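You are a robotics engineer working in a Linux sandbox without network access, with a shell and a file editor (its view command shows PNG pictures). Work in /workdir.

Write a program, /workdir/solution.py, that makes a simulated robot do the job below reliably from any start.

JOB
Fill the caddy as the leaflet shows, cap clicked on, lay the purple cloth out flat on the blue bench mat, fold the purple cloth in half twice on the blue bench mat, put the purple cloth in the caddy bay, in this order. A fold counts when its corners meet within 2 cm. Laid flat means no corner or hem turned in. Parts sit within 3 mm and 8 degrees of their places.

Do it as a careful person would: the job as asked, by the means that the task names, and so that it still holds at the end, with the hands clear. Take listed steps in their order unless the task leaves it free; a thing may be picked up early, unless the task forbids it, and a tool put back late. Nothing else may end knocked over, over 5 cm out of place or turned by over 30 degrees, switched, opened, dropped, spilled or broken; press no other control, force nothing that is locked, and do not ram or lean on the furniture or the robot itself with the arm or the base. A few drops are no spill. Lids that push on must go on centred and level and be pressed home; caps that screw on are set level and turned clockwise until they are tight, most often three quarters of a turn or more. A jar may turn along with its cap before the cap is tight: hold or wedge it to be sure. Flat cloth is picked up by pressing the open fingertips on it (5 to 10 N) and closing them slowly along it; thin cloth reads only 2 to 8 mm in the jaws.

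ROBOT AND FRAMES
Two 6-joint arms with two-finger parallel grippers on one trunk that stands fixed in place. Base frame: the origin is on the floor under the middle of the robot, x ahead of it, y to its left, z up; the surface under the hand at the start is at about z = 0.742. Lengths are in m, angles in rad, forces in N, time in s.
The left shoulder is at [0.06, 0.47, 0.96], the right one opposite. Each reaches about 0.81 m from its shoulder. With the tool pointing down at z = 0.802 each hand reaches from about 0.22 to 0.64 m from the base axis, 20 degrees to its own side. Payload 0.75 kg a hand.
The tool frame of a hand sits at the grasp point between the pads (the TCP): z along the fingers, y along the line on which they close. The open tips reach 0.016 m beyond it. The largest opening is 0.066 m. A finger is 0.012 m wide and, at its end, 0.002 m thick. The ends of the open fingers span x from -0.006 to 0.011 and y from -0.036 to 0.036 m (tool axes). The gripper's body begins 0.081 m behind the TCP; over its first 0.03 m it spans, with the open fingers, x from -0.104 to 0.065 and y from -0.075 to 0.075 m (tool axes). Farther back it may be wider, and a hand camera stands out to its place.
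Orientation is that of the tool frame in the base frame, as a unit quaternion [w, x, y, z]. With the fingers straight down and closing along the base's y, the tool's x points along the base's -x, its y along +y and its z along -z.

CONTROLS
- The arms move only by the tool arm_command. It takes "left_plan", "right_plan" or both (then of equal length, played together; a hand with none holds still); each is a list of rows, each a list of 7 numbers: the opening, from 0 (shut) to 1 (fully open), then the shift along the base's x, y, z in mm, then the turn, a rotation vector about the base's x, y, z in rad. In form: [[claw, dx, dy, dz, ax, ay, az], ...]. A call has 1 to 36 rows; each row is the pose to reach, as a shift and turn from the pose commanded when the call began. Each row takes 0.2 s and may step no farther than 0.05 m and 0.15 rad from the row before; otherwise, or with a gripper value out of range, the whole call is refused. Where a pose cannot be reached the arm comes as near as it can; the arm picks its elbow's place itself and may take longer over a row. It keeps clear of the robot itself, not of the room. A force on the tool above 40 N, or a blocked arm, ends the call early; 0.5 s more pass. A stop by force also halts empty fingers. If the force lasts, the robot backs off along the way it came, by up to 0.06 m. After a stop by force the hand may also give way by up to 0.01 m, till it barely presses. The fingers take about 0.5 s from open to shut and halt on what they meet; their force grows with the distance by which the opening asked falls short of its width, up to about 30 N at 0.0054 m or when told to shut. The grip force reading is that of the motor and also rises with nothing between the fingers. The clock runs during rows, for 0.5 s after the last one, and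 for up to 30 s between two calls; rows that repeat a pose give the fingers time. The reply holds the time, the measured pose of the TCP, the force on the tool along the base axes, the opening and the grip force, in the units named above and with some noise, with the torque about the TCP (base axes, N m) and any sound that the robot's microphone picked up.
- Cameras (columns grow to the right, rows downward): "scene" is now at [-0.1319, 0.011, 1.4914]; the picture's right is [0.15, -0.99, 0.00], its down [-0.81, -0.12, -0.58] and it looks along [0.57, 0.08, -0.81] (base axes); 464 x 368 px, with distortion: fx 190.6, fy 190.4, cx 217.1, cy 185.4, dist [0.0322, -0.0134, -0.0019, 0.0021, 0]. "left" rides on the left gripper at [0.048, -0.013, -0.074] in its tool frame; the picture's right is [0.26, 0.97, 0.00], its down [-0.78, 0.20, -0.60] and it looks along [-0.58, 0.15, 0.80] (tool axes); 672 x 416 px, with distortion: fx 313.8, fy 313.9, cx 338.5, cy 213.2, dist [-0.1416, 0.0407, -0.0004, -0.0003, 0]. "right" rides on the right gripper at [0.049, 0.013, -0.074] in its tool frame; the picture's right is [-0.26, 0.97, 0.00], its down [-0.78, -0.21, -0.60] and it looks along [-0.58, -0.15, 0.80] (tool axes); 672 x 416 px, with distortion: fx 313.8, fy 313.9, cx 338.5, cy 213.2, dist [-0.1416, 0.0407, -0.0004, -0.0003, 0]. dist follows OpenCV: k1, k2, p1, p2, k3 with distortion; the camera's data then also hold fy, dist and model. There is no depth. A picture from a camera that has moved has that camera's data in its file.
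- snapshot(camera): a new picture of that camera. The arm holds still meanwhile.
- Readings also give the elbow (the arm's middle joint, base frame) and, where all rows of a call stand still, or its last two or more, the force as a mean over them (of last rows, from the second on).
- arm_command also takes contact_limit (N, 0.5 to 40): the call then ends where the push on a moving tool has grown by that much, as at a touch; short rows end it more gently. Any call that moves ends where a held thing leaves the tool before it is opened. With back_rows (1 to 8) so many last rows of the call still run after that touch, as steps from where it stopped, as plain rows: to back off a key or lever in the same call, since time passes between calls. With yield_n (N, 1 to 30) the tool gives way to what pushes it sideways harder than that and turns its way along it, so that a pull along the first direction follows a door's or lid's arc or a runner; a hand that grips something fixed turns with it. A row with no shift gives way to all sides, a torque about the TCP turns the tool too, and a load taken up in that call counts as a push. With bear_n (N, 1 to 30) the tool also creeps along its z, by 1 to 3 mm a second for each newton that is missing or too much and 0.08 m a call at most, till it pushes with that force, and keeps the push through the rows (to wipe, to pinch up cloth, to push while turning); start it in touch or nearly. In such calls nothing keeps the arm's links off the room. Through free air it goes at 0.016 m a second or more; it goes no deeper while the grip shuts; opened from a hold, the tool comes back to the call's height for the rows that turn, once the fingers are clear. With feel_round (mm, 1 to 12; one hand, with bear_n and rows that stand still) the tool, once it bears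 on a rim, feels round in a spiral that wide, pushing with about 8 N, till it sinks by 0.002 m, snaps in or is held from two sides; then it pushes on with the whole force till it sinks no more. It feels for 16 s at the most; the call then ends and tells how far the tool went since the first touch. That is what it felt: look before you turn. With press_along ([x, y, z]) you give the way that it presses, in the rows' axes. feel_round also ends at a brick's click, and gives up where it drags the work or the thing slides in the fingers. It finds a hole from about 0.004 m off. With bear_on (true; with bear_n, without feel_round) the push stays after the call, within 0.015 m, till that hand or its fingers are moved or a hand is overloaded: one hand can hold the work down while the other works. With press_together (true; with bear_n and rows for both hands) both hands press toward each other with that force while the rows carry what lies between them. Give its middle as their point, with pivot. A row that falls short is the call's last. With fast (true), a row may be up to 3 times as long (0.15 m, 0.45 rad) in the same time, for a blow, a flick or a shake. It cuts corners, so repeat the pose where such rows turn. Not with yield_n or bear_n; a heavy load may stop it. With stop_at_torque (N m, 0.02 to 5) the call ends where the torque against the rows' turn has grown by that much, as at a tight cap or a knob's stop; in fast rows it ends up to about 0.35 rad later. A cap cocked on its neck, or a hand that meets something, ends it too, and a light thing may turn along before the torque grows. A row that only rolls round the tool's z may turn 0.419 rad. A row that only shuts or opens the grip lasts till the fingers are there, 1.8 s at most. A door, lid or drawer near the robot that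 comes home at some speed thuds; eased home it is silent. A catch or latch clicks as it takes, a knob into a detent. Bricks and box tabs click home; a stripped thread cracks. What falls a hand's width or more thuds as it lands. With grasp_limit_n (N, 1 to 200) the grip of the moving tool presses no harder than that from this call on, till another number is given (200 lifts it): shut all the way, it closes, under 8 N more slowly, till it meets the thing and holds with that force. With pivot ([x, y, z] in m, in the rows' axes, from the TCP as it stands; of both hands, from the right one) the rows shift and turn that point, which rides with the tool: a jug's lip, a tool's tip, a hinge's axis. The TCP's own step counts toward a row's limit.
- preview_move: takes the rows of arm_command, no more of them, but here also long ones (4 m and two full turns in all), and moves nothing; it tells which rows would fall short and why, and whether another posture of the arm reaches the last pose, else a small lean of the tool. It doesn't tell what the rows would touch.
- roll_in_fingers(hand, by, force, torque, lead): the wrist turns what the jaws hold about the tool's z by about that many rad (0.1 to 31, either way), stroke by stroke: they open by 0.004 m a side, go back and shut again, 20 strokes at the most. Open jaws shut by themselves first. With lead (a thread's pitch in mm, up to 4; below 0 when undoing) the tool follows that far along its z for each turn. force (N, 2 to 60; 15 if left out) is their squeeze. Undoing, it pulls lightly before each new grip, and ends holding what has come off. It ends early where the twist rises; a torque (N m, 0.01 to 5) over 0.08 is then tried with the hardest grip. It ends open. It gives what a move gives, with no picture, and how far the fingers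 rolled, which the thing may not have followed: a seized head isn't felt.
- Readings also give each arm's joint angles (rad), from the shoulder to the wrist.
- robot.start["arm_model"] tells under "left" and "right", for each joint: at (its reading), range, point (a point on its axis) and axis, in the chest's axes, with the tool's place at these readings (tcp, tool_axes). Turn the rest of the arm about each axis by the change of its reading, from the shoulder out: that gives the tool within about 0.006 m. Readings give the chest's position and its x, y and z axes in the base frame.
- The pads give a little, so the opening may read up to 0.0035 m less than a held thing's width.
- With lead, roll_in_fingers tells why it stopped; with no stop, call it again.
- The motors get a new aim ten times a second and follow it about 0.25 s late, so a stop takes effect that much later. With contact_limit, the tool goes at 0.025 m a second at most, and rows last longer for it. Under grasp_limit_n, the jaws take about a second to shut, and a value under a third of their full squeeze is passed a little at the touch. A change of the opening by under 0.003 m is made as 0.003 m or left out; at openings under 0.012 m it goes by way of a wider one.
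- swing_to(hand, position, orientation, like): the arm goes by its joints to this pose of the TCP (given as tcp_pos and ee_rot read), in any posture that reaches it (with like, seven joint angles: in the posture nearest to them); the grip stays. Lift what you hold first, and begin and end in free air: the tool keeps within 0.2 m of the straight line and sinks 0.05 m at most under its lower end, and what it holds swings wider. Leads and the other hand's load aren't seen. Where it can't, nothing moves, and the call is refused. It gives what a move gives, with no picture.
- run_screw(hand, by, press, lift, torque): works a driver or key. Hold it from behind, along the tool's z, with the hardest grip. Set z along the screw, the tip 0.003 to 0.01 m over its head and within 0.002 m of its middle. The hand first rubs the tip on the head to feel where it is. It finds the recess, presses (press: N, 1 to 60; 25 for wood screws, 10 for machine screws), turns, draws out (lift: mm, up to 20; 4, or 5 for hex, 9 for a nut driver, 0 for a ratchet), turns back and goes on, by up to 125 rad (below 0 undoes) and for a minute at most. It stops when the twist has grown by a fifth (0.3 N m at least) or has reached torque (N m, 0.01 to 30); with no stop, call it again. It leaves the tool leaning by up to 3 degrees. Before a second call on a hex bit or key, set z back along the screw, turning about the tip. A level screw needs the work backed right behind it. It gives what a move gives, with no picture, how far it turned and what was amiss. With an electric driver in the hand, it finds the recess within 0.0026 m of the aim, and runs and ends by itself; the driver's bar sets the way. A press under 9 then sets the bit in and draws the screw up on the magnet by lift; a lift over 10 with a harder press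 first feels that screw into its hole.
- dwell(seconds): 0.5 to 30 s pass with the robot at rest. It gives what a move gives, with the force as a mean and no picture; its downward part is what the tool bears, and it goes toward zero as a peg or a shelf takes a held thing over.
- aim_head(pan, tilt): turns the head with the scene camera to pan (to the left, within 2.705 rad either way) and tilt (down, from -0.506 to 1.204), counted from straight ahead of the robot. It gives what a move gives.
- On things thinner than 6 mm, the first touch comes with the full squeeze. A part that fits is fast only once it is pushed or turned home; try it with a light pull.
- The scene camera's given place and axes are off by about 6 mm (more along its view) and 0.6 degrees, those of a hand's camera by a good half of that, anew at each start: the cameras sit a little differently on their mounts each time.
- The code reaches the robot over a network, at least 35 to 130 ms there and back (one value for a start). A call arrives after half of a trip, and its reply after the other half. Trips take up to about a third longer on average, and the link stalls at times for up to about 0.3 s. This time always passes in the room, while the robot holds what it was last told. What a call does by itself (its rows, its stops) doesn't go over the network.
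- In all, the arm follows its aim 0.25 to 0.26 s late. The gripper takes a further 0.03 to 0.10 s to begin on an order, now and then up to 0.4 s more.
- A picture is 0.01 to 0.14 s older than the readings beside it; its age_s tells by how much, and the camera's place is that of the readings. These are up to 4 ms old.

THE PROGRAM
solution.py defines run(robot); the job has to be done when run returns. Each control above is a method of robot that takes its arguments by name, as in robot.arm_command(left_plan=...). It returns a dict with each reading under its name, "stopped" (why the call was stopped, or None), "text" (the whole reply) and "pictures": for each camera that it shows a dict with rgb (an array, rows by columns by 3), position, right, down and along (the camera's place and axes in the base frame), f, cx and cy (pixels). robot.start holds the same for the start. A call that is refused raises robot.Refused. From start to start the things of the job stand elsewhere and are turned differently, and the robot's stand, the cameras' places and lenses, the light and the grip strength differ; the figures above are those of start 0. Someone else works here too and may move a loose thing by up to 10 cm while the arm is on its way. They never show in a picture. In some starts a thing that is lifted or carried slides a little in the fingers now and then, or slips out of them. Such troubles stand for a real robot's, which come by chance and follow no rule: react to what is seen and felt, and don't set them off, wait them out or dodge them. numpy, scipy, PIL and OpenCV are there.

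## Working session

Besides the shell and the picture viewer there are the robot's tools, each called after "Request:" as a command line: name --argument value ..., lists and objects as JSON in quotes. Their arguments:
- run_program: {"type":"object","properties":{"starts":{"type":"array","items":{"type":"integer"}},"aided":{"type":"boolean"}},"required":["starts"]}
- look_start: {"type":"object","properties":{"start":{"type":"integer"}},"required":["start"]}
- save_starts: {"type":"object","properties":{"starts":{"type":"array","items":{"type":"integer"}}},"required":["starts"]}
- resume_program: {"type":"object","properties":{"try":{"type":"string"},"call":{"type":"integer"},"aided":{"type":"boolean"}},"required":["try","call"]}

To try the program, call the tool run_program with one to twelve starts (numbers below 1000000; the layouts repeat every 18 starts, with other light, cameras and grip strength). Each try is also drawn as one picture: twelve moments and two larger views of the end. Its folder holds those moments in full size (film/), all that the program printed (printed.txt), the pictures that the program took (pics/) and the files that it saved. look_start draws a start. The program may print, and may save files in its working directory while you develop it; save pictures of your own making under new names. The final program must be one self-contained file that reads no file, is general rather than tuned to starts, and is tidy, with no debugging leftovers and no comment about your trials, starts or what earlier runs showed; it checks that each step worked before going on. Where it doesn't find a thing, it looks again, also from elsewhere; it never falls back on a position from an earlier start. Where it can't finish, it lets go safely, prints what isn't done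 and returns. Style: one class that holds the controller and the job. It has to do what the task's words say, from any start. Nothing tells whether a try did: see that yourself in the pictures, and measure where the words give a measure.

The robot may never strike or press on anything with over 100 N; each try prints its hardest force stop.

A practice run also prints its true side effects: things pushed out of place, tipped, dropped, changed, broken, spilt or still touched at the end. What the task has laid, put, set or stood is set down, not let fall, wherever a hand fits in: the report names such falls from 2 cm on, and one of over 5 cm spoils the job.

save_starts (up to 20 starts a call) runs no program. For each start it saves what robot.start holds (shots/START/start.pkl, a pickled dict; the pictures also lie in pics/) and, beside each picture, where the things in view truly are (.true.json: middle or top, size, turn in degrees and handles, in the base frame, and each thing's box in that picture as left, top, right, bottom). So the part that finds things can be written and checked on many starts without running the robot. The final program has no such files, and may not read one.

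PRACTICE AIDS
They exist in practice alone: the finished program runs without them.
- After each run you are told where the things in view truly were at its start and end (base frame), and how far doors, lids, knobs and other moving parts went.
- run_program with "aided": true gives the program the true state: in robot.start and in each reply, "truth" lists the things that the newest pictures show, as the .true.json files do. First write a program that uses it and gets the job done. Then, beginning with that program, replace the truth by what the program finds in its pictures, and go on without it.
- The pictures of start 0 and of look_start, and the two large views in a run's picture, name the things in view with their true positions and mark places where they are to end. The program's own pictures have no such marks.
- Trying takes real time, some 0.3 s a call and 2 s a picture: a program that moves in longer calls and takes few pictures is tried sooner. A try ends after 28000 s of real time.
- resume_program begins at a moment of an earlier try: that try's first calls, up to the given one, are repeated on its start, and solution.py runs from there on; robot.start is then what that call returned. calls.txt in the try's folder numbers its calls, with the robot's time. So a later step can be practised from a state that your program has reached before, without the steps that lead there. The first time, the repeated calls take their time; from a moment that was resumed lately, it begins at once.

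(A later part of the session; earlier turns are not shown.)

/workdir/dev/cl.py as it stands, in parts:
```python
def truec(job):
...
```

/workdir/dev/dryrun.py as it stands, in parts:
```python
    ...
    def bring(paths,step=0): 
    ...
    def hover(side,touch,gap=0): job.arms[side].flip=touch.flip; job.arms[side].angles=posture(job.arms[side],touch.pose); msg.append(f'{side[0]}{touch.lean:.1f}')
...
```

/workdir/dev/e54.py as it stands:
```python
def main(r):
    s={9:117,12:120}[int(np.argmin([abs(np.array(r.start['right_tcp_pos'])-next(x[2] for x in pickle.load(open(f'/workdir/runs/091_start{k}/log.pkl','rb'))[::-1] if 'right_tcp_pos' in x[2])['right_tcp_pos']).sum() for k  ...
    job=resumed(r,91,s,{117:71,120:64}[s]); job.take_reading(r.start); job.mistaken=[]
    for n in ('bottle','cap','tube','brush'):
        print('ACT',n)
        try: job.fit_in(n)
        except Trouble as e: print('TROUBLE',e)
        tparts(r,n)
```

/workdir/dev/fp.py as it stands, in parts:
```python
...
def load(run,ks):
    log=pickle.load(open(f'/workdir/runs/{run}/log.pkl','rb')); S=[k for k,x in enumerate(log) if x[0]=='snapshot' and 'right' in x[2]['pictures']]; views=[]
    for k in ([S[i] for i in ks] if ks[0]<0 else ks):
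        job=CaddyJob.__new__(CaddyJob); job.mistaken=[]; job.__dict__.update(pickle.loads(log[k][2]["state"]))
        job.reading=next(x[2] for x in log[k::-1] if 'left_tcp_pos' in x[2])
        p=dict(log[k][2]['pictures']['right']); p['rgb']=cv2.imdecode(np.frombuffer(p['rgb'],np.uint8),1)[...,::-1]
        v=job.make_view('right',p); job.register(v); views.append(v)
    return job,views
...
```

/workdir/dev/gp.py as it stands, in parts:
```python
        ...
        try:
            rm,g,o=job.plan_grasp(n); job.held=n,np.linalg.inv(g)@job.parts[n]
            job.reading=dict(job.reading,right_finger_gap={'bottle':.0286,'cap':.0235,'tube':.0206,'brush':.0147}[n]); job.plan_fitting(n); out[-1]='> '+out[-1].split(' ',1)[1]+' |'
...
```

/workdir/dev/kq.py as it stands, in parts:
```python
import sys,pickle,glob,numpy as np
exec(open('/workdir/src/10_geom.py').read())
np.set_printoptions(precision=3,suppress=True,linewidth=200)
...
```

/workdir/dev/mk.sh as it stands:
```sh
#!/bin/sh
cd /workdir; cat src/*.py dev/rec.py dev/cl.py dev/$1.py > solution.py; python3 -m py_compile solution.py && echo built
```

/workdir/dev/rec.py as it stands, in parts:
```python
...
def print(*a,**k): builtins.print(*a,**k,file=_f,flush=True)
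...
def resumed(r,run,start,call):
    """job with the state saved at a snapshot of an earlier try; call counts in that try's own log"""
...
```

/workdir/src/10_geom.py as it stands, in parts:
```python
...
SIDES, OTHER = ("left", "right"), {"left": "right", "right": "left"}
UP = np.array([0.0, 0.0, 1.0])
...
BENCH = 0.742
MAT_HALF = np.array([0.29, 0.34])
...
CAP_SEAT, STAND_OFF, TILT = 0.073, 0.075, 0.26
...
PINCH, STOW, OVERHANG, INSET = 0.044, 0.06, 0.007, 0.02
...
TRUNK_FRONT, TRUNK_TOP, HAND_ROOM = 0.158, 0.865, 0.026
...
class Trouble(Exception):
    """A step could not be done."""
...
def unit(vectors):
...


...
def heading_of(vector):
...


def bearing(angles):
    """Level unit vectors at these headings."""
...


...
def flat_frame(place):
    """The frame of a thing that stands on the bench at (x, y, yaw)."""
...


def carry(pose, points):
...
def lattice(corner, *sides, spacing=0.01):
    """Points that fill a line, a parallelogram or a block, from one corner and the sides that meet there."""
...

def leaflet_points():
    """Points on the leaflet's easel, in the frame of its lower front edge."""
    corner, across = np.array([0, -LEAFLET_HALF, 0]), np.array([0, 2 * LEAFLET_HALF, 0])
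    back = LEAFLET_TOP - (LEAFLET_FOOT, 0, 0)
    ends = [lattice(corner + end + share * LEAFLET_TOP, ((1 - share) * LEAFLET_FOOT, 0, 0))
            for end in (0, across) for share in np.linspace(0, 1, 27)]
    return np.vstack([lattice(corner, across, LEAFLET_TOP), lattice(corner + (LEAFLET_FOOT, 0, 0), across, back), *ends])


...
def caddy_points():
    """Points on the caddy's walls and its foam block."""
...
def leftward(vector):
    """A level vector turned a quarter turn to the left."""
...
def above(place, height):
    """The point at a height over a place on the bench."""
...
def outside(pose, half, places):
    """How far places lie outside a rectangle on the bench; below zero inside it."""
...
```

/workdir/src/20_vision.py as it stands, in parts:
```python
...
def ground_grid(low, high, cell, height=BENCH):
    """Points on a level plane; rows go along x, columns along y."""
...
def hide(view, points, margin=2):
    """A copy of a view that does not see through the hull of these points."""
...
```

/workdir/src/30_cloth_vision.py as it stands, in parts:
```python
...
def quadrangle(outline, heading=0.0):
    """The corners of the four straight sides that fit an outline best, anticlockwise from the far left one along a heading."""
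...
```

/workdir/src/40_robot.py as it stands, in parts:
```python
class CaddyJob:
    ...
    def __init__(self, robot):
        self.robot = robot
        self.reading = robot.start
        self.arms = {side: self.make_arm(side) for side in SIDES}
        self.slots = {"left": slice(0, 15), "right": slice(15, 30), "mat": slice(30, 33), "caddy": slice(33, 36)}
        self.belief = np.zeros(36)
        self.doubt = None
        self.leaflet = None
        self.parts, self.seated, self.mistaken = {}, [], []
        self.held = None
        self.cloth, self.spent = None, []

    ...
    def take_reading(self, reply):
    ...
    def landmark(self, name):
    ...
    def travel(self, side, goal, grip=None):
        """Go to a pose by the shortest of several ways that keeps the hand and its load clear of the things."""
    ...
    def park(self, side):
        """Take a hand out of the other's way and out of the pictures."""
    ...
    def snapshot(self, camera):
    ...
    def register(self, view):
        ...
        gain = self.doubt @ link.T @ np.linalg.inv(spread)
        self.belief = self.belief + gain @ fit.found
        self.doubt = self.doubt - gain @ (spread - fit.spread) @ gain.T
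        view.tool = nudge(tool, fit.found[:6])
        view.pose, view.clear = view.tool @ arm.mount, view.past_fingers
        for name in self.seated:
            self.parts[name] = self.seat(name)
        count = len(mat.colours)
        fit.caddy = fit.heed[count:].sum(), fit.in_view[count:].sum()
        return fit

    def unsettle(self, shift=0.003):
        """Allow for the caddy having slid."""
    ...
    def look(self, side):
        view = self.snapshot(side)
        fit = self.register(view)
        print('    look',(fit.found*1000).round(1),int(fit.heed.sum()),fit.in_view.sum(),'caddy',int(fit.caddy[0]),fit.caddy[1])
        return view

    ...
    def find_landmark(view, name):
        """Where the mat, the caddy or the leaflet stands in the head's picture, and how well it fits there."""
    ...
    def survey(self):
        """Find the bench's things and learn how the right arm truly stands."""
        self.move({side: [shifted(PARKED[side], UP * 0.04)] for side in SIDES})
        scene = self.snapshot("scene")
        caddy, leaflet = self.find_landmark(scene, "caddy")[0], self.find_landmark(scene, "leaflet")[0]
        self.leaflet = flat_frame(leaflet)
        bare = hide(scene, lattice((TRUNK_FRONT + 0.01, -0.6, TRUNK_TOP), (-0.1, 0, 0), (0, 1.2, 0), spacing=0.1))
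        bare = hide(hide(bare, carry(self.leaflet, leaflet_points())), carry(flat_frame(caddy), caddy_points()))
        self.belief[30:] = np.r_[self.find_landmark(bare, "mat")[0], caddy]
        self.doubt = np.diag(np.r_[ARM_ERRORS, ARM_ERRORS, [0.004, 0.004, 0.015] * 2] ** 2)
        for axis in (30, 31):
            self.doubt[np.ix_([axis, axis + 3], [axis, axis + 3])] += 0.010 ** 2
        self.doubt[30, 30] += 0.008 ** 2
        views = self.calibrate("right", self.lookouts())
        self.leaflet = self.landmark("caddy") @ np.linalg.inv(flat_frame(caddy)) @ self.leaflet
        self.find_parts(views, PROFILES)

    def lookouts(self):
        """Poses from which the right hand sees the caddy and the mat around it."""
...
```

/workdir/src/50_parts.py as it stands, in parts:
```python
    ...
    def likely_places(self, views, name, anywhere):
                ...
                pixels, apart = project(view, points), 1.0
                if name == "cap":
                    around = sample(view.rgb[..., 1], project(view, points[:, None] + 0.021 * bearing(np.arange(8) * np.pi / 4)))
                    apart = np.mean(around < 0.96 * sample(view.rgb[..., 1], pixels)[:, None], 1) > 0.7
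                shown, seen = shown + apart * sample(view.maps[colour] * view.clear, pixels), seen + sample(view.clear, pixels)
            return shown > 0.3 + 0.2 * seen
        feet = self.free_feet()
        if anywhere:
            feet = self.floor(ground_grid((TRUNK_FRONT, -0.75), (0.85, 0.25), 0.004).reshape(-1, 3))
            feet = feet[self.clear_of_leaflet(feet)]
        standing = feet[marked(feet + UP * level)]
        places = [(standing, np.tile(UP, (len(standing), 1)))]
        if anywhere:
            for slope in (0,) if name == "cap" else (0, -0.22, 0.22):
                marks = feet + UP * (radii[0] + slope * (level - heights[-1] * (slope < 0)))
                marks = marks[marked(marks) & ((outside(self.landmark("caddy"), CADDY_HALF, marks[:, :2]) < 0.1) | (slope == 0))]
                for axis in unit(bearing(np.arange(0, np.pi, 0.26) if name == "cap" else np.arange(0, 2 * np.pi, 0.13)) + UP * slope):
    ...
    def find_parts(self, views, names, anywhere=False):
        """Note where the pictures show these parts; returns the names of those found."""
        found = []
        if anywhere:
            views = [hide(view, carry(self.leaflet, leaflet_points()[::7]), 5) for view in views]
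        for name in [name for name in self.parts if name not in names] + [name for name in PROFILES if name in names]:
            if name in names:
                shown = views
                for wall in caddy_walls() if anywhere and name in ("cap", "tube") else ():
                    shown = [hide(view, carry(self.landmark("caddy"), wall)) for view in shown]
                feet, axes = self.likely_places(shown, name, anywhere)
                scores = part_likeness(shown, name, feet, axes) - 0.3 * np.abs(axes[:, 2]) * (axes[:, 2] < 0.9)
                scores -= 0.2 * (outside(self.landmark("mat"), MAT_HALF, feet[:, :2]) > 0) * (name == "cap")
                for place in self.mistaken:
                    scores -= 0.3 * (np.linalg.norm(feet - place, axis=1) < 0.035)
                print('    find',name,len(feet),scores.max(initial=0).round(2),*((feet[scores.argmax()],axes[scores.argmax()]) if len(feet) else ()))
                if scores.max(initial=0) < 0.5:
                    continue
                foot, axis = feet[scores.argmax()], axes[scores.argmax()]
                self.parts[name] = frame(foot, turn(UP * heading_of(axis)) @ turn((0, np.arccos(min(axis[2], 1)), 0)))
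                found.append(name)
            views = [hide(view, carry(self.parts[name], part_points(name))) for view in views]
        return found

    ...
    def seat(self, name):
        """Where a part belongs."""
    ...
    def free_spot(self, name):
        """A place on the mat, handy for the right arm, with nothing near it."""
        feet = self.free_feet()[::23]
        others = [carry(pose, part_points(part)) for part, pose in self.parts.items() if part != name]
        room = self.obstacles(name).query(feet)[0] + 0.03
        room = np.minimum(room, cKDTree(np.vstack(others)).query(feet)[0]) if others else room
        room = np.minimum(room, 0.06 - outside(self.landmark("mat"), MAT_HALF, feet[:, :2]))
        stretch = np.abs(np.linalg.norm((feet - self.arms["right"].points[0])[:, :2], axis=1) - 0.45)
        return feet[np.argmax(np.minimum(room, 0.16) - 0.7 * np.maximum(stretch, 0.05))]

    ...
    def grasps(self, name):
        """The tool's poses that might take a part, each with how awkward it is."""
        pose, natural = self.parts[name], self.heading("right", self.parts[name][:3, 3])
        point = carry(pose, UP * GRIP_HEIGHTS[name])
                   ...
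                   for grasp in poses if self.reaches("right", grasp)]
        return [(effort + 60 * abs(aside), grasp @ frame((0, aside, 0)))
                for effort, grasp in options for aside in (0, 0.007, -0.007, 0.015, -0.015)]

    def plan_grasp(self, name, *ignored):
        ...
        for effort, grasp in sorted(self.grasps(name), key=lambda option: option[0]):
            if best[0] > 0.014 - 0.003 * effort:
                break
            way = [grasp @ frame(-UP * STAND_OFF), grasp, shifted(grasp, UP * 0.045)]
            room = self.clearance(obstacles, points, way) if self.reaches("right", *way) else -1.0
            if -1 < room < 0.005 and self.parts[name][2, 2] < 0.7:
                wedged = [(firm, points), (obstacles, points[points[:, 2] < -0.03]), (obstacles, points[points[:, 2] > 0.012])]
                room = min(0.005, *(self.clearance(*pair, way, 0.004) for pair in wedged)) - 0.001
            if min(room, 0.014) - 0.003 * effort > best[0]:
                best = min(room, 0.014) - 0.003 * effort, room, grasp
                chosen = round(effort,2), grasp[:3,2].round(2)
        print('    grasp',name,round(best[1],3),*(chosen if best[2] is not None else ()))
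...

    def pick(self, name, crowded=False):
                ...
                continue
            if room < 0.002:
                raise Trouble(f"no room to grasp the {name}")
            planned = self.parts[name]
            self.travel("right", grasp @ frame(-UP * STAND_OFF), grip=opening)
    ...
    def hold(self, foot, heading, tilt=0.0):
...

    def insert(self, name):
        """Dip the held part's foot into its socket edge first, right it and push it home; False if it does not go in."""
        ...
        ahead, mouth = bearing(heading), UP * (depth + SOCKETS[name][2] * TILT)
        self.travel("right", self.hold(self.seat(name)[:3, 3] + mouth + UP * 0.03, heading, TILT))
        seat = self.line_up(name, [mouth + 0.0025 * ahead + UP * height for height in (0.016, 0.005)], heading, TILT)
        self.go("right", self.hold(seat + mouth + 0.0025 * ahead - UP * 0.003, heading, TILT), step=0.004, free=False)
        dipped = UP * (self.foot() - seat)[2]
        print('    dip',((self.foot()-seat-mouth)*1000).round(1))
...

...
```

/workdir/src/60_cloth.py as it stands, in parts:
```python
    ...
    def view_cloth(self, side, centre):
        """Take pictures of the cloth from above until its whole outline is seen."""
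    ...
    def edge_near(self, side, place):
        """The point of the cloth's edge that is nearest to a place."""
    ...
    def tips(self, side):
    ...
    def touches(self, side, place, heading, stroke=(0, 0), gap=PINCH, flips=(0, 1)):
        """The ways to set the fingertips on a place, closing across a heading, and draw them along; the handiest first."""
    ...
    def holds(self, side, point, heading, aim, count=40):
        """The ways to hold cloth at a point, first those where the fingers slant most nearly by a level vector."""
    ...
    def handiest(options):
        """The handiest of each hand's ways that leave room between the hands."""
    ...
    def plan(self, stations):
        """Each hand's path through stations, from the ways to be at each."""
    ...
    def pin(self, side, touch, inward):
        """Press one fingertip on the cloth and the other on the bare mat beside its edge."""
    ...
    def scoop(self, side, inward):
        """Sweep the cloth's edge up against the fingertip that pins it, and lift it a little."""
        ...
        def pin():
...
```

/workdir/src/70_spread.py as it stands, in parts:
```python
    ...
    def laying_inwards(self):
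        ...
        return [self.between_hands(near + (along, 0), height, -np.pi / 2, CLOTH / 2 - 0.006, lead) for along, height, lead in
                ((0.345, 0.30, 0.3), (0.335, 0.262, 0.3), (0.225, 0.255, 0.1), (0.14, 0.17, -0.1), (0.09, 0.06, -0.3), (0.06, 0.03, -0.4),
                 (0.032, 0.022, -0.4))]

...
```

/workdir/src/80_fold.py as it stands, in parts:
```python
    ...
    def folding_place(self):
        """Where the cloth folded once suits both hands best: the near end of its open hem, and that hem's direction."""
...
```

```bash
cd /workdir && cp -r src old/src12 && python3 - <<'EOF'
import re
p='src/50_parts.py'; s=open(p).read()
s=s.replace('''        room = np.minimum(room, 0.06 - outside(self.landmark("mat"), MAT_HALF, feet[:, :2]))
''','''        room = np.min([room, 0.06 - outside(self.landmark("mat"), MAT_HALF, feet[:, :2]), feet[:, 0] - TRUNK_FRONT - 0.05], 0)
''')
s=s.replace('''            views = [hide(view, carry(self.leaflet, leaflet_points()[::7]), 5) for view in views]
''','''            views = [hide(hide(view, carry(self.leaflet, leaflet_points()[::7]), 5), trunk_points(), 8) for view in views]
''')
s=s.replace('''            if room < 0.002:
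                raise Trouble(f"no room to grasp the {name}")
''','''            if room < 0.001:
                self.mistaken.append(self.parts.pop(name)[:3, 3])
                continue
''')
s=s.replace('''        return [(effort + 60 * abs(aside), grasp''','''        return [(2 * effort + 60 * abs(aside), grasp''')
s=s.replace('''        self.travel("right", self.hold(self.seat(name)[:3, 3] + mouth + UP * 0.03, heading, TILT))
''','''        self.travel("right", self.hold(self.seat(name)[:3, 3] + mouth + UP * 0.03, heading, TILT))
        if self.caddy_moved():
            return False
''')
s=s.replace('''    def insert(self, name):''','''    def caddy_moved(self):
        """Whether the caddy has left its place; if so, find it anew."""
        if self.look("right").caddy_share > 0.2:
            return False
        self.park("right")
        self.belief[33:] = self.find_landmark(self.snapshot("scene"), "caddy")[0] + self.head_error
        self.unsettle(0.006)
        for pose in self.lookouts()[2::-1]:
            self.travel("right", pose)
            self.look("right")
        return True

    def insert(self, name):''')
open(p,'w').write(s)
p='src/40_robot.py'; s=open(p).read()
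s=s.replace('''        bare = hide(scene, lattice((TRUNK_FRONT + 0.01, -0.6, TRUNK_TOP), (-0.1, 0, 0), (0, 1.2, 0), spacing=0.1))
        bare = hide(hide(bare, carry(self.leaflet, leaflet_points())), carry(flat_frame(caddy), caddy_points()))
''','''        bare = scene
        for points in (trunk_points(), carry(self.leaflet, leaflet_points()), carry(flat_frame(caddy), caddy_points())):
            bare = hide(bare, points)
''')
s=s.replace('''        self.leaflet = self.landmark("caddy") @ np''','''        self.head_error = self.belief[33:] - caddy
        self.leaflet = self.landmark("caddy") @ np''')
s=s.replace('''        self.leaflet = None
''','''        self.leaflet, self.head_error = None, np.zeros(3)
''')
s=s.replace('''        fit.caddy = fit.heed[count:].sum(), fit.in_view[count:].sum()
''','''        view.caddy_share = (fit.heed[count:].sum() + 5) / (fit.in_view[count:].sum() + 5)
''')
s=s.replace("""'caddy',int(fit.caddy[0]),fit.caddy[1])""","""'caddy',round(view.caddy_share,2))""")
open(p,'w').write(s)
p='src/10_geom.py'; s=open(p).read()
s=s.replace('''def leaflet_points():''','''def trunk_points():
    """Points on the front of the trunk's top."""
    return lattice((TRUNK_FRONT + 0.01, -0.6, TRUNK_TOP), (-0.1, 0, 0), (0, 1.2, 0), spacing=0.05)


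def leaflet_points():''')
open(p,'w').write(s)
EOF
sed -n 1,26p src/20_vision.py; sed -i 's/job.mistaken=\[\]/job.mistaken=[]; job.head_error=np.zeros(3)/' dev/e54.py; sed -i 's/rm,g,o=job.plan_grasp/rm,g=job.plan_grasp/' dev/gp.py; timeout 400 python3 dev/fp.py 091_start117 091_start120 2>&1 | tail -22
```

```text
# ---------------------------------------------------------------- pictures

def project(view, points, pose=None):
    """The pixels of points; those beside or behind the camera land far outside the picture."""
    pose = view.pose if pose is None else pose
    local = (np.asarray(points, float) - pose[:3, 3]) @ pose[:3, :3]
    flat = local[..., :2] / np.maximum(local[..., 2:], 1e-4)
    flat = flat * np.minimum(1.0, 2.2 / np.maximum(np.linalg.norm(flat, axis=-1, keepdims=True), 1e-9))
    x, y = flat[..., 0], flat[..., 1]
    k1, k2, p1, p2, k3 = view.distortion
    r2 = x * x + y * y
    radial = 1 + r2 * (k1 + r2 * (k2 + r2 * k3))
    bent = np.stack([x * radial + 2 * p1 * x * y + p2 * (r2 + 2 * x * x),
                     y * radial + 2 * p2 * x * y + p1 * (r2 + 2 * y * y)], -1)
    return bent * view.focal + view.centre


def sample(image, pixels):
    """An image's values between its pixels, zero outside."""
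    flat = pixels.reshape(-1, 2).astype(np.float32)
    grid = np.pad(flat, ((0, 256 - len(flat) % 256), (0, 0))).reshape(-1, 256, 2)
    values = cv2.remap(image, grid, None, cv2.INTER_LINEAR, borderValue=0).reshape((-1,) + image.shape[2:])
    return values[:len(flat)].reshape(pixels.shape[:-1] + image.shape[2:])


    grasp tube 0.01 5.66 [-0.29 -0.07 -0.96]
3.0
cap centre [ 0.286 -0.302  0.758]
    sight cap [0. 0. 0. 0. 0.] 0.0 0.0
    grasp cap 0.017 4.16 [ 0. -0. -1.]
2.1
    find bottle 6234 0.72 [ 0.384 -0.288  0.761] [-0.162 -0.987  0.   ]
    find tube 7552 0.46 [ 0.251 -0.173  0.753] [0.711 0.703 0.   ]
    find brush 4135 0.66 [ 0.375 -0.378  0.777] [-0.965  0.147 -0.215]
    find cap 13657 0.84 [ 0.366 -0.141  0.754] [-0.857  0.516  0.   ]
3.2754263877868652
bottle centre [ 0.376 -0.337  0.761]
    grasp bottle 0.001 1.69 [ 0.12  0.71 -0.7 ]
22.0
brush centre [ 0.325 -0.371  0.765]
    grasp brush 0.017 5.09 [ 0.2  -0.03 -0.98]
3.5
cap centre [ 0.354 -0.134  0.754]
    sight cap [-0.7 -0.6  0.  -0.  -0.1] 0.77 0.76
    hollow 0.49
    grasp cap 0.001 5.8 [ 0.31 -0.6  -0.73]
1.7
```

```bash
cd /workdir && python3 - <<'EOF'
p='src/50_parts.py'; s=open(p).read()
s=s.replace('''hide(hide(view, carry(self.leaflet, leaflet_points()[::7]), 5), trunk_points(), 8) for''','''hide(view, carry(self.leaflet, leaflet_points()[::7]), 5) for''')
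s=s.replace('ground_grid((TRUNK_FRONT, -0.75)','ground_grid((TRUNK_FRONT + 0.04, -0.75)')
open(p,'w').write(s)
EOF
sh dev/mk.sh e54; timeout 400 python3 dev/fp.py 091_start117 091_start120 2>&1 | grep -v "^[0-9]"; tail -3 runs/091_start120/calls.txt
```

```text
built
    find bottle 6630 0.67 [ 0.323 -0.107  0.757] [-0.631 -0.776  0.   ]
    find tube 6290 0.67 [ 0.342 -0.392  0.757] [-0.972 -0.236  0.   ]
    find brush 1998 0.31 [ 0.565 -0.706  0.75 ] [-0.37   0.929  0.   ]
    find cap 10348 0.72 [ 0.293 -0.314  0.758] [-0.487  0.873  0.   ]
bottle centre [ 0.292 -0.145  0.757]
    grasp bottle 0.013 4.16 [-0. -0. -1.]
tube centre [ 0.301 -0.401  0.757]
    grasp tube 0.01 5.66 [-0.29 -0.07 -0.96]
cap centre [ 0.286 -0.302  0.758]
    sight cap [0. 0. 0. 0. 0.] 0.0 0.0
    grasp cap 0.017 4.16 [ 0. -0. -1.]
    find bottle 6234 0.72 [ 0.384 -0.288  0.761] [-0.162 -0.987  0.   ]
    find tube 7552 0.46 [ 0.251 -0.173  0.753] [0.711 0.703 0.   ]
    find brush 4135 0.66 [ 0.375 -0.378  0.777] [-0.965  0.147 -0.215]
    find cap 13684 0.84 [ 0.366 -0.141  0.754] [-0.857  0.516  0.   ]
bottle centre [ 0.376 -0.337  0.761]
    grasp bottle 0.001 1.69 [ 0.12  0.71 -0.7 ]
brush centre [ 0.325 -0.371  0.765]
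    grasp brush 0.017 5.09 [ 0.2  -0.03 -0.98]
cap centre [ 0.354 -0.134  0.754]
    sight cap [-0.7 -0.6  0.  -0.  -0.1] 0.77 0.76
    hollow 0.49
    grasp cap 0.001 5.8 [ 0.31 -0.6  -0.73]
62 165.7 s snapshot
63 169.7 s arm_command
64 169.8 s snapshot
```

Request:
resume_program --try "091_start120" --call 63 --aided true

```text
start 120: the program ran to its end; ended at 289 s after 34 calls; force stops 1, the hardest at 41 N; side effects: none; picture: runs/093_start120/film.png
truly, at the start (base frame, m): screen cleaner bottle middle [0.5, -0.089, 0.791], turned 172.0 degrees; swab tube middle [0.445, -0.139, 0.784], turned -153.0 degrees; dust brush middle [0.618, -0.312, 0.793], turned -84.0 degrees; spray cap middle [0.559, -0.374, 0.756], turned 31.0 degrees; purple cloth middle [0.424, 0.384, 0.756], its own corners [[0.418, 0.46, 0.741], [0.382, 0.39, 0.741], [0.396, 0.269, 0.759], [0.527, 0.431, 0.741]], 27% lying open; blue bench mat top [0.455, -0.1, 0.742], turned -90.0 degrees; caddy bay top [0.301, -0.285, 0.746], turned -90.0 degrees; cleaning caddy middle [0.335, -0.285, 0.757], turned -90.0 degrees
truly, at the end (base frame, m): screen cleaner bottle middle [0.401, -0.31, 0.761], turned -7.0 degrees; swab tube middle [0.233, -0.111, 0.754], turned -31.0 degrees; dust brush middle [0.352, -0.348, 0.765], turned 97.0 degrees; spray cap middle [0.354, -0.133, 0.756], turned -154.0 degrees; purple cloth middle [0.424, 0.384, 0.756], its own corners [[0.418, 0.46, 0.741], [0.382, 0.39, 0.741], [0.396, 0.269, 0.759], [0.527, 0.431, 0.741]], 27% lying open; blue bench mat top [0.455, -0.1, 0.742], turned -90.0 degrees; caddy bay top [0.324, -0.263, 0.746], turned -90.0 degrees; cleaning caddy middle [0.358, -0.263, 0.757], turned -90.0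 degrees; slim battery middle [0.53, -0.615, 0.756], turned -90.0 degrees; back cover middle [0.385, -0.705, 0.748], turned -95.0 degrees; red scrap tray middle [0.38, 0.62, 0.754], turned -90.0 degrees; main board middle [0.53, -0.705, 0.756], turned -90.0 degrees; board rest middle [0.53, -0.705, 0.747], turned -90.0 degrees; phone frame middle [0.385, -0.805, 0.745], turned -86.0 degrees
TypeError: can't multiply sequence by non-int of type 'numpy.bool'
```

```bash
cd /workdir && grep -v "    look" runs/093_start120/log.txt | grep -v snapshot | cut -c1-230 | tail -42
```

```text
  #3 t=174.1 arm_command r n=7 p=[0.3475, -0.3807, 0.9868] F=[0.1, -0.1, -1.2] gap=0.0658 gf=0.0  w=2.5 
  #5 t=176.7 arm_command r n=7 p=[0.2672, -0.2524, 0.9778] F=[-1.3, -2.2, -0.4] gap=0.0658 gf=0.0  w=1.6 
  #7 t=178.8 arm_command r n=6 p=[0.153, -0.1829, 0.9886] F=[-0.8, -0.3, -1.6] gap=0.0658 gf=0.1  w=1.3 
  #9 t=181.4 arm_command r n=9 p=[0.2228, 0.0238, 0.971] F=[-1.6, -3.5, -1.3] gap=0.0658 gf=0.0  w=1.8 
  #11 t=184.2 arm_command r n=9 p=[0.4198, -0.0921, 0.9857] F=[1.1, 0.9, -1.2] gap=0.0658 gf=0.1  w=2.2 
  #13 t=187.1 arm_command r n=10 p=[0.5568, -0.3134, 0.9847] F=[-0.8, -0.9, -1.7] gap=0.0658 gf=0.1  w=1.8 
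  #15 t=190.2 arm_command r n=11 p=[0.5581, -0.6211, 0.9804] F=[-3.8, 1.2, -0.7] gap=0.0658 gf=0.1  w=1.8 
  #17 t=193.8 arm_command r n=13 p=[0.3152, -0.385, 1.0159] F=[1.7, 0.2, 0.8] gap=0.0658 gf=0.0  w=2.5 
  #19 t=196.9 arm_command r n=11 p=[0.3941, -0.3555, 0.9934] F=[1.4, -0.2, 1.5] gap=0.0658 gf=0.1  w=1.8 
  #21 t=199.7 arm_command r n=9 p=[0.3325, -0.2564, 0.9605] F=[-2.3, -2.1, -1.4] gap=0.0658 gf=0.0  w=2.4 
  #23 t=203.1 arm_command r n=12 p=[0.3623, -0.1554, 0.9965] F=[-2.1, -3.2, -0.8] gap=0.0658 gf=0.1  w=2.4 
  #25 t=205.9 arm_command r n=9 p=[0.3327, -0.1044, 1.0014] F=[-2.4, -3.5, -0.5] gap=0.0658 gf=0.1  w=2.0 
    find bottle 11359 0.74 [ 0.3843 -0.2882  0.761 ] [-0.1617 -0.9868  0.    ]
    find tube 11112 0.8 [ 0.2545 -0.1773  0.753 ] [0.5062 0.8624 0.    ]
    find brush 3952 0.75 [ 0.379  -0.3784  0.7765] [-0.9654  0.1475 -0.2149]
    find cap 14396 0.87 [ 0.364  -0.1343  0.7545] [-0.9998  0.0216  0.    ]
    grasp bottle 0.002 2.0 [ 0.09  0.56 -0.83]
    grasp bottle 0.004 2.59 [ 0.12  0.71 -0.7 ]
  #27 t=242.9 arm_command r n=32 p=[0.3752, -0.3603, 0.8353] F=[2.4, 0.3, -2.1] gap=0.0537 gf=0.1  w=27.4 
    sight bottle [  0.7  -1.8  -2.9 -29.1  18. ] 0.3 0.58
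  #29 t=246.0 arm_command r n=9 p=[0.3997, -0.3201, 0.7848] F=[-1.2, -0.2, 4.5] gap=0.0535 gf=0.0  w=2.6 stops so far: 1, the hardest at 41 N | stopped in row 9 (right hand): the force on the tool passed its limit at 41 N (the rea
    sight bottle [  0.1 -11.5  -4.4 -22.8  10.9] 0.05 0.16
  #31 t=248.4 arm_command r n=6 p=[0.3899, -0.3644, 0.8447] F=[2.8, -0.4, -1.5] gap=0.0537 gf=0.1  w=1.7 stops so far: 1, the hardest at 41 N
    grasp bottle 0.001 1.73 [ 0.09  0.71 -0.7 ]
    grasp bottle 0.004 2.63 [ 0.09  0.71 -0.7 ]
  #32 t=286.1 arm_command r n=36 p=[0.3722, -0.3864, 0.8774] F=[-1.3, 1.1, -0.2] gap=0.0537 gf=0.0  w=20.5 stops so far: 1, the hardest at 41 N
  #33 t=289.1 arm_command r n=12 p=[0.3734, -0.3922, 0.8157] F=[1.1, 0.3, 0.8] gap=0.0537 gf=0.1  w=2.0 stops so far: 1, the hardest at 41 N
    sight bottle [  -3.6    8.1  -12.1 -204.6 -155. ] 0.09 0.24
Traceback (most recent call last):
  File "solution.py", line 1985, in run
    try: main(r)
         ~~~~^^^
  File "solution.py", line 2043, in main
    try: job.fit_in(n)
         ~~~~~~~~~~^^^
  File "solution.py", line 1394, in fit_in
    self.pick(name)
    ~~~~~~~~~^^^^^^
  File "solution.py", line 1211, in pick
    self.mistaken += [planned[:3, 3]] * (planned[2, 2] < 0.7)
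                     ~~~~~~~~~~~~~~~~~^~~~~~~~~~~~~~~~~~~~~~~
TypeError: can't multiply sequence by non-int of type 'numpy.bool'
```

View /workdir/runs/093_start120/film.png

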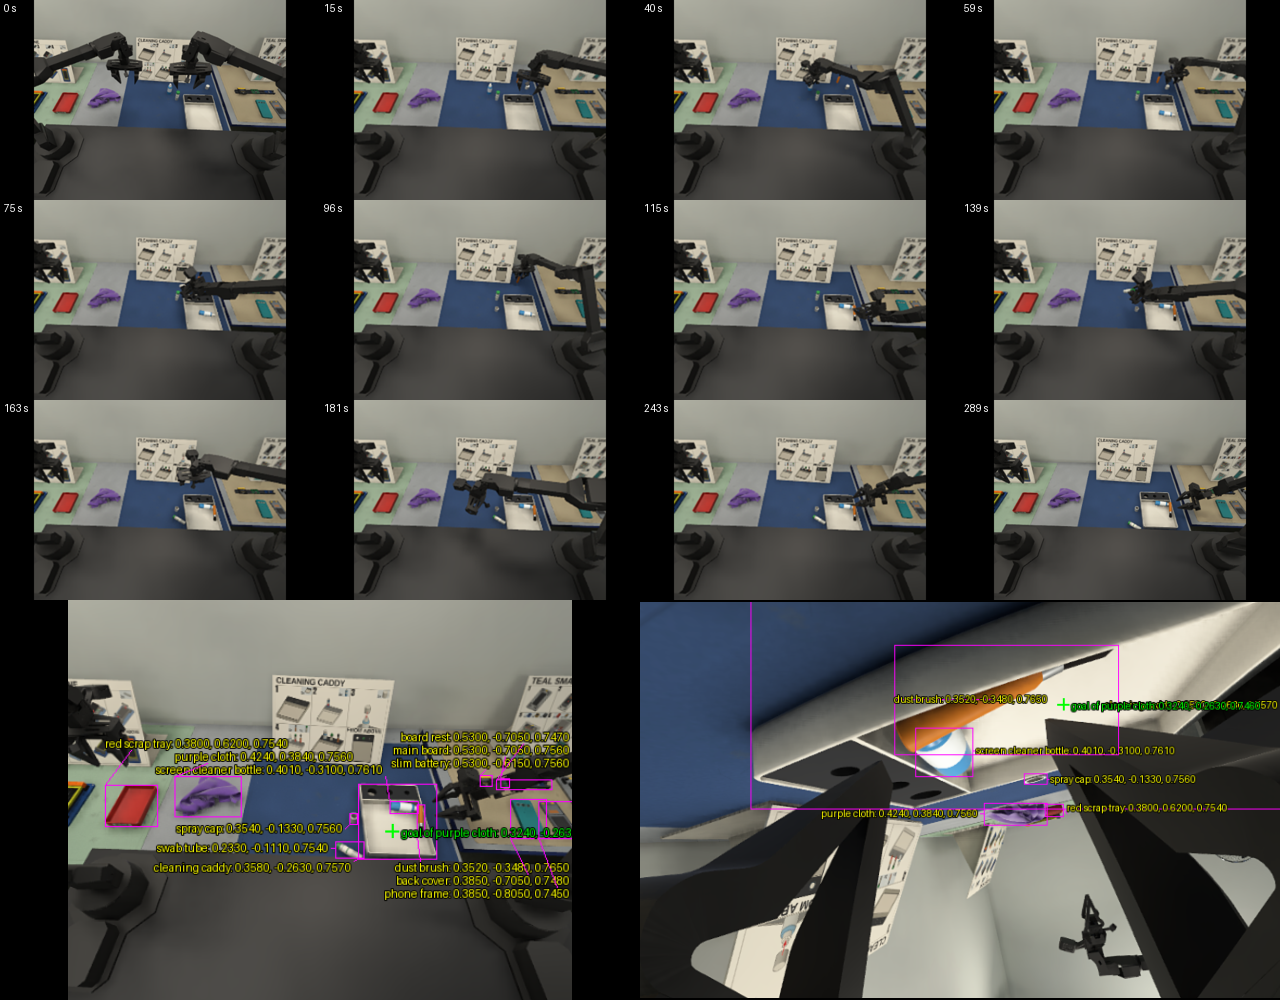

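```bash
cd /workdir && python3 - <<'EOF'
p='src/50_parts.py'; s=open(p).read()
s=s.replace('''                self.mistaken += [planned[:3, 3]] * (planned[2, 2] < 0.7)
''','''                if planned[2, 2] < 0.7:
                    self.mistaken.append(planned[:3, 3])
''')
s=s.replace('''            if -1 < room < 0.005 and self.parts[name][2, 2] < 0.7:
''','''            if -1 < room < 0.005 and self.parts[name][2, 2] < 0.7 and grasp[2, 2] < -0.94:
''')
s=s.replace('''            if best[0] > 0.014 - 0.003 * effort:
''','''            if best[0] > 0.02 - 0.003 * effort:
''')
s=s.replace('''            if min(room, 0.014) - 0.003 * effort > best[0]:
                best = min(room, 0.014) - 0.003 * effort, room, grasp
''','''            merit = np.minimum(room, (0.006, 0.014)).sum() - 0.003 * effort
            if room > -1 and merit > best[0]:
                best = merit, room, grasp
''')
open(p,'w').write(s)
p='src/70_spread.py'; s=open(p).read()
s=s.replace("((0.345, 0.30, 0.3), (0.335, 0.262, 0.3), (0.225, 0.255, 0.1),","((0.345, 0.30, 0.3), (0.335, 0.245, 0.3), (0.225, 0.238, 0.1),")
open(p,'w').write(s)
EOF
cat dev/e47.py dev/acts.sh dev/snaps.sh; grep -n "def lay_flat" -A3 src/70_spread.py | head -5; ls runs | grep -E "08[4-8]"
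```

```text
def main(r):
    job=CaddyJob(r); r.job=job
    job.survey(); job.survey_left()
    for k in range(4):
        o=job.find_cloth(); c=quadrangle(o)
        if k>1: lies_flat(o,c); C=truec(job); print('ACT',(np.linalg.norm(C-np.roll(C,-1,0),axis=1)*1000).round().astype(int),((C[:,2]-BENCH)*1000).round().astype(int),C[:,0].round(2))
        if k==3: break
        try: job.hang_out(o) or job.drag_out(o)
        except Trouble as t: print('TROUBLE',t); job.put_down()
#!/bin/sh
# acts.sh RUN START [head]
grep -E '^(CAL|   uv|VIEWS|ACT|TROUBLE|MISMATCH|FLAT|DONE|    pinched|    travel)|stopped|short' /workdir/runs/$(printf %03d $1)_start$2/log.txt | sed -E 's/np.float64//g; s/array//g; s/^VIEWS /V/; s/ area / a/; s/ true / t/; s/ seen 1.0//; s/^ACT //; s/ +pinched/p/; s/^ *(#[0-9]+).* w=[0-9.]+ /\1 /; s/TROUBLE /T:/' | sed -E "s#SMOOTH .*#SMOOTH#; s#stopped in row . .(left|right) hand.: the held.*#HL#; s#\. # #g" | cut -c1-${4:-70} | head -${3:-99} | tr '\n' '|' | sed 's/|V/\nV/g'; echo
#!/bin/sh
# snaps.sh RUN START skip cols
cd /workdir; K=$(grep -E "^  #[0-9]+ snapshot" runs/$(printf %03d $1)_start$2/log.txt | awk '{print substr($1,2)}' | tail -n +$((1+${3:-0})) | head -${5:-99} | tr '\n' ',' | sed 's/,$//'); cd dev; python3 z.py $1:$2 $K ${4:-4} 1400
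9:    def lay_flat(self):
10-        """Work the cloth until it lies flat on the mat; return its corners."""
11-        for attempt in range(1, 7):
12-            try:
084_start1
085_start1
086_start1
087_start19
087_start2
087_start23
087_start29
087_start35
088_start0
088_start14
088_start16
```

```bash
cd /workdir && for s in 2 29; do grep -nE "^(   uv|MISMATCH|ACT st|DONE)|snapshot" runs/087_start$s/log.txt | tail -24 | cut -c1-110 | sed 's/^[0-9]*://; s/ snapshot.*camera....../ /' | tr '\n' '|'; echo; done; cat dev/z.py
```

```text
  #109 ght'}|  #121 ft'}|  #123 ft'}|MISMATCH half 0.302 0.134 [5, 18, 285, 289, 300, 304] z [1, 13, 2, 1]|  #126 ft'}|  #140 ft'}|ACT stayed 0.0 0.91 [[2, 13, 2], [0, 2, 18]]|  #142 ft'}|  #146 ft'}|MISMATCH released [6, 12, 15, 16, 17, 17] z [1, 8, 13, 1]|   uv [(-5, 0, 1), (-1, 15, 8), (-14, 5, 13), (-5, 6, 1)]|  #149 ft'}|MISMATCH stroked [6, 11, 14, 15, 16, 17] z [1, 7, 13, 1]|   uv [(-5, 0, 1), (-1, 15, 7), (-13, 5, 13), (-5, 6, 1)]|  #152 ft'}|  #154 ft'}|  #157 ght'}|MISMATCH scooped [8, 9, 9, 12, 15, 18] z [2, 3, 9, 1]|MISMATCH laid [8, 13, 15, 22, 27, 32] z [5, 6, 14, 5]|   uv [(58, 68, 5), (59, 60, 6), (49, 67, 14), (33, 78, 5)]|  #174 ght'}|  #176 ght'}|MISMATCH stowed [9, 13, 15, 23, 27, 33] z [5, 7, 15, 5]|   uv [(58, 71, 5), (60, 62, 7), (50, 69, 15), (33, 80, 5)]|
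  #110 ght'}|  #122 ft'}|  #124 ft'}|MISMATCH half 0.301 0.135 [5, 14, 285, 289, 296, 300] z [1, 1, 3, 1]|  #127 ft'}|  #138 ft'}|ACT stayed 0.0 0.72 [[-1, 14, 4], [1, 10, -2]]|  #140 ft'}|  #144 ft'}|MISMATCH released [4, 4, 22, 22, 26, 26] z [2, 19, 22, 1]|   uv [(-3, 12, 2), (-16, 11, 19), (-19, 11, 22), (-5, 16, 1)]|  #147 ft'}|MISMATCH stroked [2, 4, 19, 20, 20, 21] z [2, 19, 20, 1]|   uv [(-3, 12, 2), (-10, 9, 19), (-12, 10, 20), (-5, 16, 1)]|  #150 ft'}|  #152 ft'}|  #155 ght'}|MISMATCH scooped [2, 6, 17, 18, 20, 20] z [2, 16, 18, 1]|MISMATCH laid [13, 14, 19, 23, 29, 31] z [5, 20, 15, 5]|   uv [(45, 79, 5), (33, 79, 20), (43, 71, 15), (16, 83, 5)]|  #173 ght'}|  #175 ght'}|MISMATCH stowed [13, 14, 19, 23, 29, 31] z [5, 20, 16, 5]|   uv [(45, 80, 5), (33, 80, 20), (43, 72, 16), (16, 83, 5)]|
# z.py RUN:START idx cols : crops round the fingertips
import os,sys,cv2,numpy as np
from view import load,rgb,sheet
log=load(*sys.argv[1].split(':')); ims=[]
ks=[k for p in sys.argv[2].split(',') for k in range(int(p.split('-')[0]),int(p.split('-')[-1])+1) if k<len(log)]
for k in ks:
    for c,p in log[k][2].get('pictures',{}).items():
        if c=='scene' or k==0: continue
        im=cv2.rotate(rgb(p)[:,:,::-1].copy(),cv2.ROTATE_180); im=cv2.resize(im[eval(os.environ.get("Z","np.s_[130:390,150:522]"))],None,fx=float(os.environ.get("F",1)),fy=float(os.environ.get("F",1)))
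        cv2.putText(im,f'{k}{c[0]}',(5,25),0,0.9,(0,255,255),2); ims.append(im)
sheet(ims,int(sys.argv[3]),'/workdir/pics/a.png',int(sys.argv[4]) if len(sys.argv)>4 else 1500)
```

```bash
cd /workdir/dev && Z="np.s_[0:416,60:612]" python3 z.py 087_start29 144,147,150,155,173,175 3 1400 2>&1 | tail -1; Z="np.s_[0:416,60:612]" python3 z.py 087:29 144,147,150,155,173,175 3 1400 2>&1 | tail -1
```

```text
ValueError: invalid literal for int() with base 10: '087_start29'
```

View /workdir/pics/a.png

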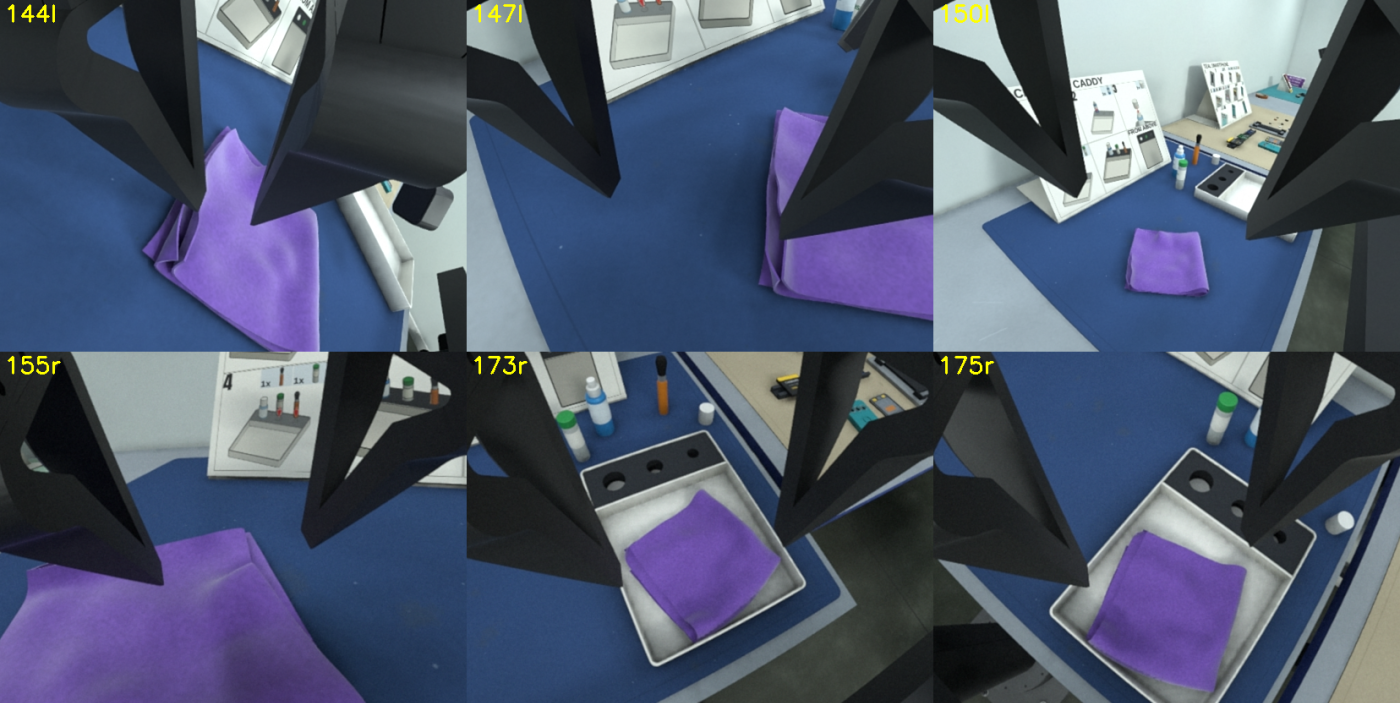

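```bash
cd /workdir && cat >> dev/cl.py <<'EOF'
def which(r,cands):
    def last(run,s,k): return next(x[2] for x in pickle.load(open(f'/workdir/runs/{run:03d}_start{s}/log.pkl','rb'))[k::-1] if 'right_tcp_pos' in x[2])
    c=min(cands,key=lambda c: sum(abs(np.array(r.start[h+'_tcp_pos'])-last(*c[:3])[h+'_tcp_pos']).sum() for h in SIDES))
    job=resumed(r,*c[:3]); job.take_reading(r.start)
    for k,v in dict(mistaken=[],head_error=np.zeros(3)).items(): job.__dict__.setdefault(k,v)
    return job
def hand_uv(job,label,yaw):
    t=job.tips('right'); u=bearing(yaw)[:2]; print('ACT',label,[(round((c[:2]-t[:2])@u*1000),round((c[:2]-t[:2])@leftward(u)*1000),round((c[2]-BENCH)*1000)) for c in truec(job)])
EOF
cat > dev/e55.py <<'EOF'
def main(r):
    job=which(r,[(87,2,154),(87,29,152)]); self=job
    near,along=job.folding_place(); o=job.view_cloth('left',job.cloth); Q=quadrangle(o,heading_of(along)); print('ACT sides',(np.linalg.norm(Q-np.roll(Q,1,0),axis=1)*1000).round())
    middle,inward=Q[2:].mean(0),leftward(unit(Q[3]-Q[2]))
    heading = heading_of(inward) - np.pi / 2
    touch = self.handiest({"right": self.touches("right", middle + (STOW / 2 - OVERHANG) * inward, heading, STOW / 2 * inward, STOW, [0])})["right"]
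    self.park("left")
    self.hover("right", touch, STOW)
    touch.place = touch.place + (self.edge_near("right", middle) - middle) @ inward * inward
    self.pin("right", touch, inward)
    self.scoop("right", inward)
    job.look('right')
    hand_uv(job,'scooped',heading)
    start, bay, axes = self.tips("right")[:2], self.bay(), self.landmark("caddy")[:2, :2]
    yaw, entry = heading_of(axes[:, 0]), bay + 0.16 * axes[:, 1]; print('ACT',start,heading,entry,bay)
    st = [(self.holds("right", above(start + share * (entry - start), 0.13), heading + share * (yaw - heading), np.zeros(2)),heading + share * (yaw - heading)) for share in (0.05, 0.5, 1)]
    st += [(self.holds("right", above(bay + along * axes[:, 1], height), yaw, trail * axes[:, 1]),yaw)
                 for along, height, trail in ((0.13, 0.095, 0.2), (0.08, 0.07, 0.45), (0.02, 0.055, 0.5), (-0.025, 0.035, 0.5), (-0.043, 0.02, 0.45))]
    for k,(w,h) in enumerate(st):
        self.bring(self.plan([{"right": w}])); hand_uv(job,k,h)
        if k in(0,2,3,4,5,7): job.snapshot('right')
EOF
sh dev/mk.sh e55
```

```text
built
```

Request:
resume_program --try "087_start2" --call 154 --aided true

```text
start 2: the program ran to its end; ended at 438 s after 34 calls; force stops 0; side effects: cc cloth is still touched; picture: runs/094_start2/film.png
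truly, at the start (base frame, m): screen cleaner bottle middle [0.667, -0.368, 0.791], turned 75.0 degrees; swab tube middle [0.611, -0.435, 0.784], turned -158.0 degrees; dust brush middle [0.513, -0.465, 0.793], turned -114.0 degrees; spray cap middle [0.558, -0.4, 0.756], turned -14.0 degrees; purple cloth middle [0.383, 0.35, 0.755], its own corners [[0.433, 0.407, 0.746], [0.349, 0.379, 0.741], [0.28, 0.267, 0.741], [0.485, 0.322, 0.741]], 26% lying open; blue bench mat top [0.455, -0.15, 0.742], turned -90.0 degrees; caddy bay top [0.301, -0.335, 0.746], turned -90.0 degrees; cleaning caddy middle [0.335, -0.335, 0.757], turned -90.0 degrees; leaflet middle [0.657, -0.084, 0.875], turned -105.0 degrees
truly, at the end (base frame, m): screen cleaner bottle middle [0.667, -0.368, 0.791], turned 75.0 degrees; swab tube middle [0.611, -0.435, 0.784], turned -158.0 degrees; dust brush middle [0.513, -0.465, 0.793], turned -114.0 degrees; spray cap middle [0.558, -0.4, 0.756], turned -14.0 degrees; purple cloth middle [0.287, -0.342, 0.757], its own corners [[0.354, -0.276, 0.747], [0.353, -0.284, 0.751], [0.353, -0.275, 0.758], [0.322, -0.257, 0.748]], 23% lying open; blue bench mat top [0.455, -0.15, 0.742], turned -90.0 degrees; caddy bay top [0.301, -0.335, 0.746], turned -90.0 degrees; cleaning caddy middle [0.335, -0.335, 0.757], turned -90.0 degrees; red scrap tray middle [0.38, 0.57, 0.754], turned -90.0 degrees; slim battery middle [0.53, -0.665, 0.756], turned -90.0 degrees; back cover middle [0.385, -0.755, 0.748], turned -95.0 degrees; grey bumper middle [0.313, 0.795, 0.771], turned -90.0 degrees; phone bezel middle [0.38, 0.795, 0.77], turned -90.0 degrees; cracked display middle [0.38, 0.795, 0.768], turned -90.0 degrees; rugged phone body middle [0.38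, 0.795, 0.763], turned -90.0 degrees; orange bumper middle [0.446, 0.795, 0.771], turned -90.0 degrees
```

```bash
cd /workdir && grep ACT runs/094_start2/log.txt; Z="np.s_[0:416,0:672]" sh dev/snaps.sh 94 2 3 4
```

```text
ACT sides [156. 154. 156. 148.]
ACT scooped [(70, 88, 2), (74, 72, 1), (69, 86, 8), (63, 85, 1)]
ACT [0.4815 0.0378] 0.8585736926372727 [ 0.2991 -0.1765] [ 0.2987 -0.3365]
ACT 0 [(74, -12, 41), (75, -1, 54), (74, 10, 44), (48, -5, 11)]
ACT 1 [(43, -9, 33), (44, 3, 44), (41, 10, 34), (12, 3, 14)]
ACT 2 [(45, -10, 28), (45, 1, 39), (43, 9, 30), (16, 5, 10)]
ACT 3 [(44, 4, 1), (48, 26, 5), (45, 31, 1), (17, 37, 1)]
ACT 4 [(46, 52, 1), (50, 75, 6), (51, 85, 8), (17, 88, 1)]
ACT 5 [(58, 91, 28), (56, 85, 32), (59, 89, 40), (27, 108, 16)]
ACT 6 [(56, 96, 5), (55, 87, 8), (55, 97, 14), (24, 115, 6)]
ACT 7 [(56, 102, 5), (55, 94, 9), (55, 103, 16), (24, 122, 6)]
```

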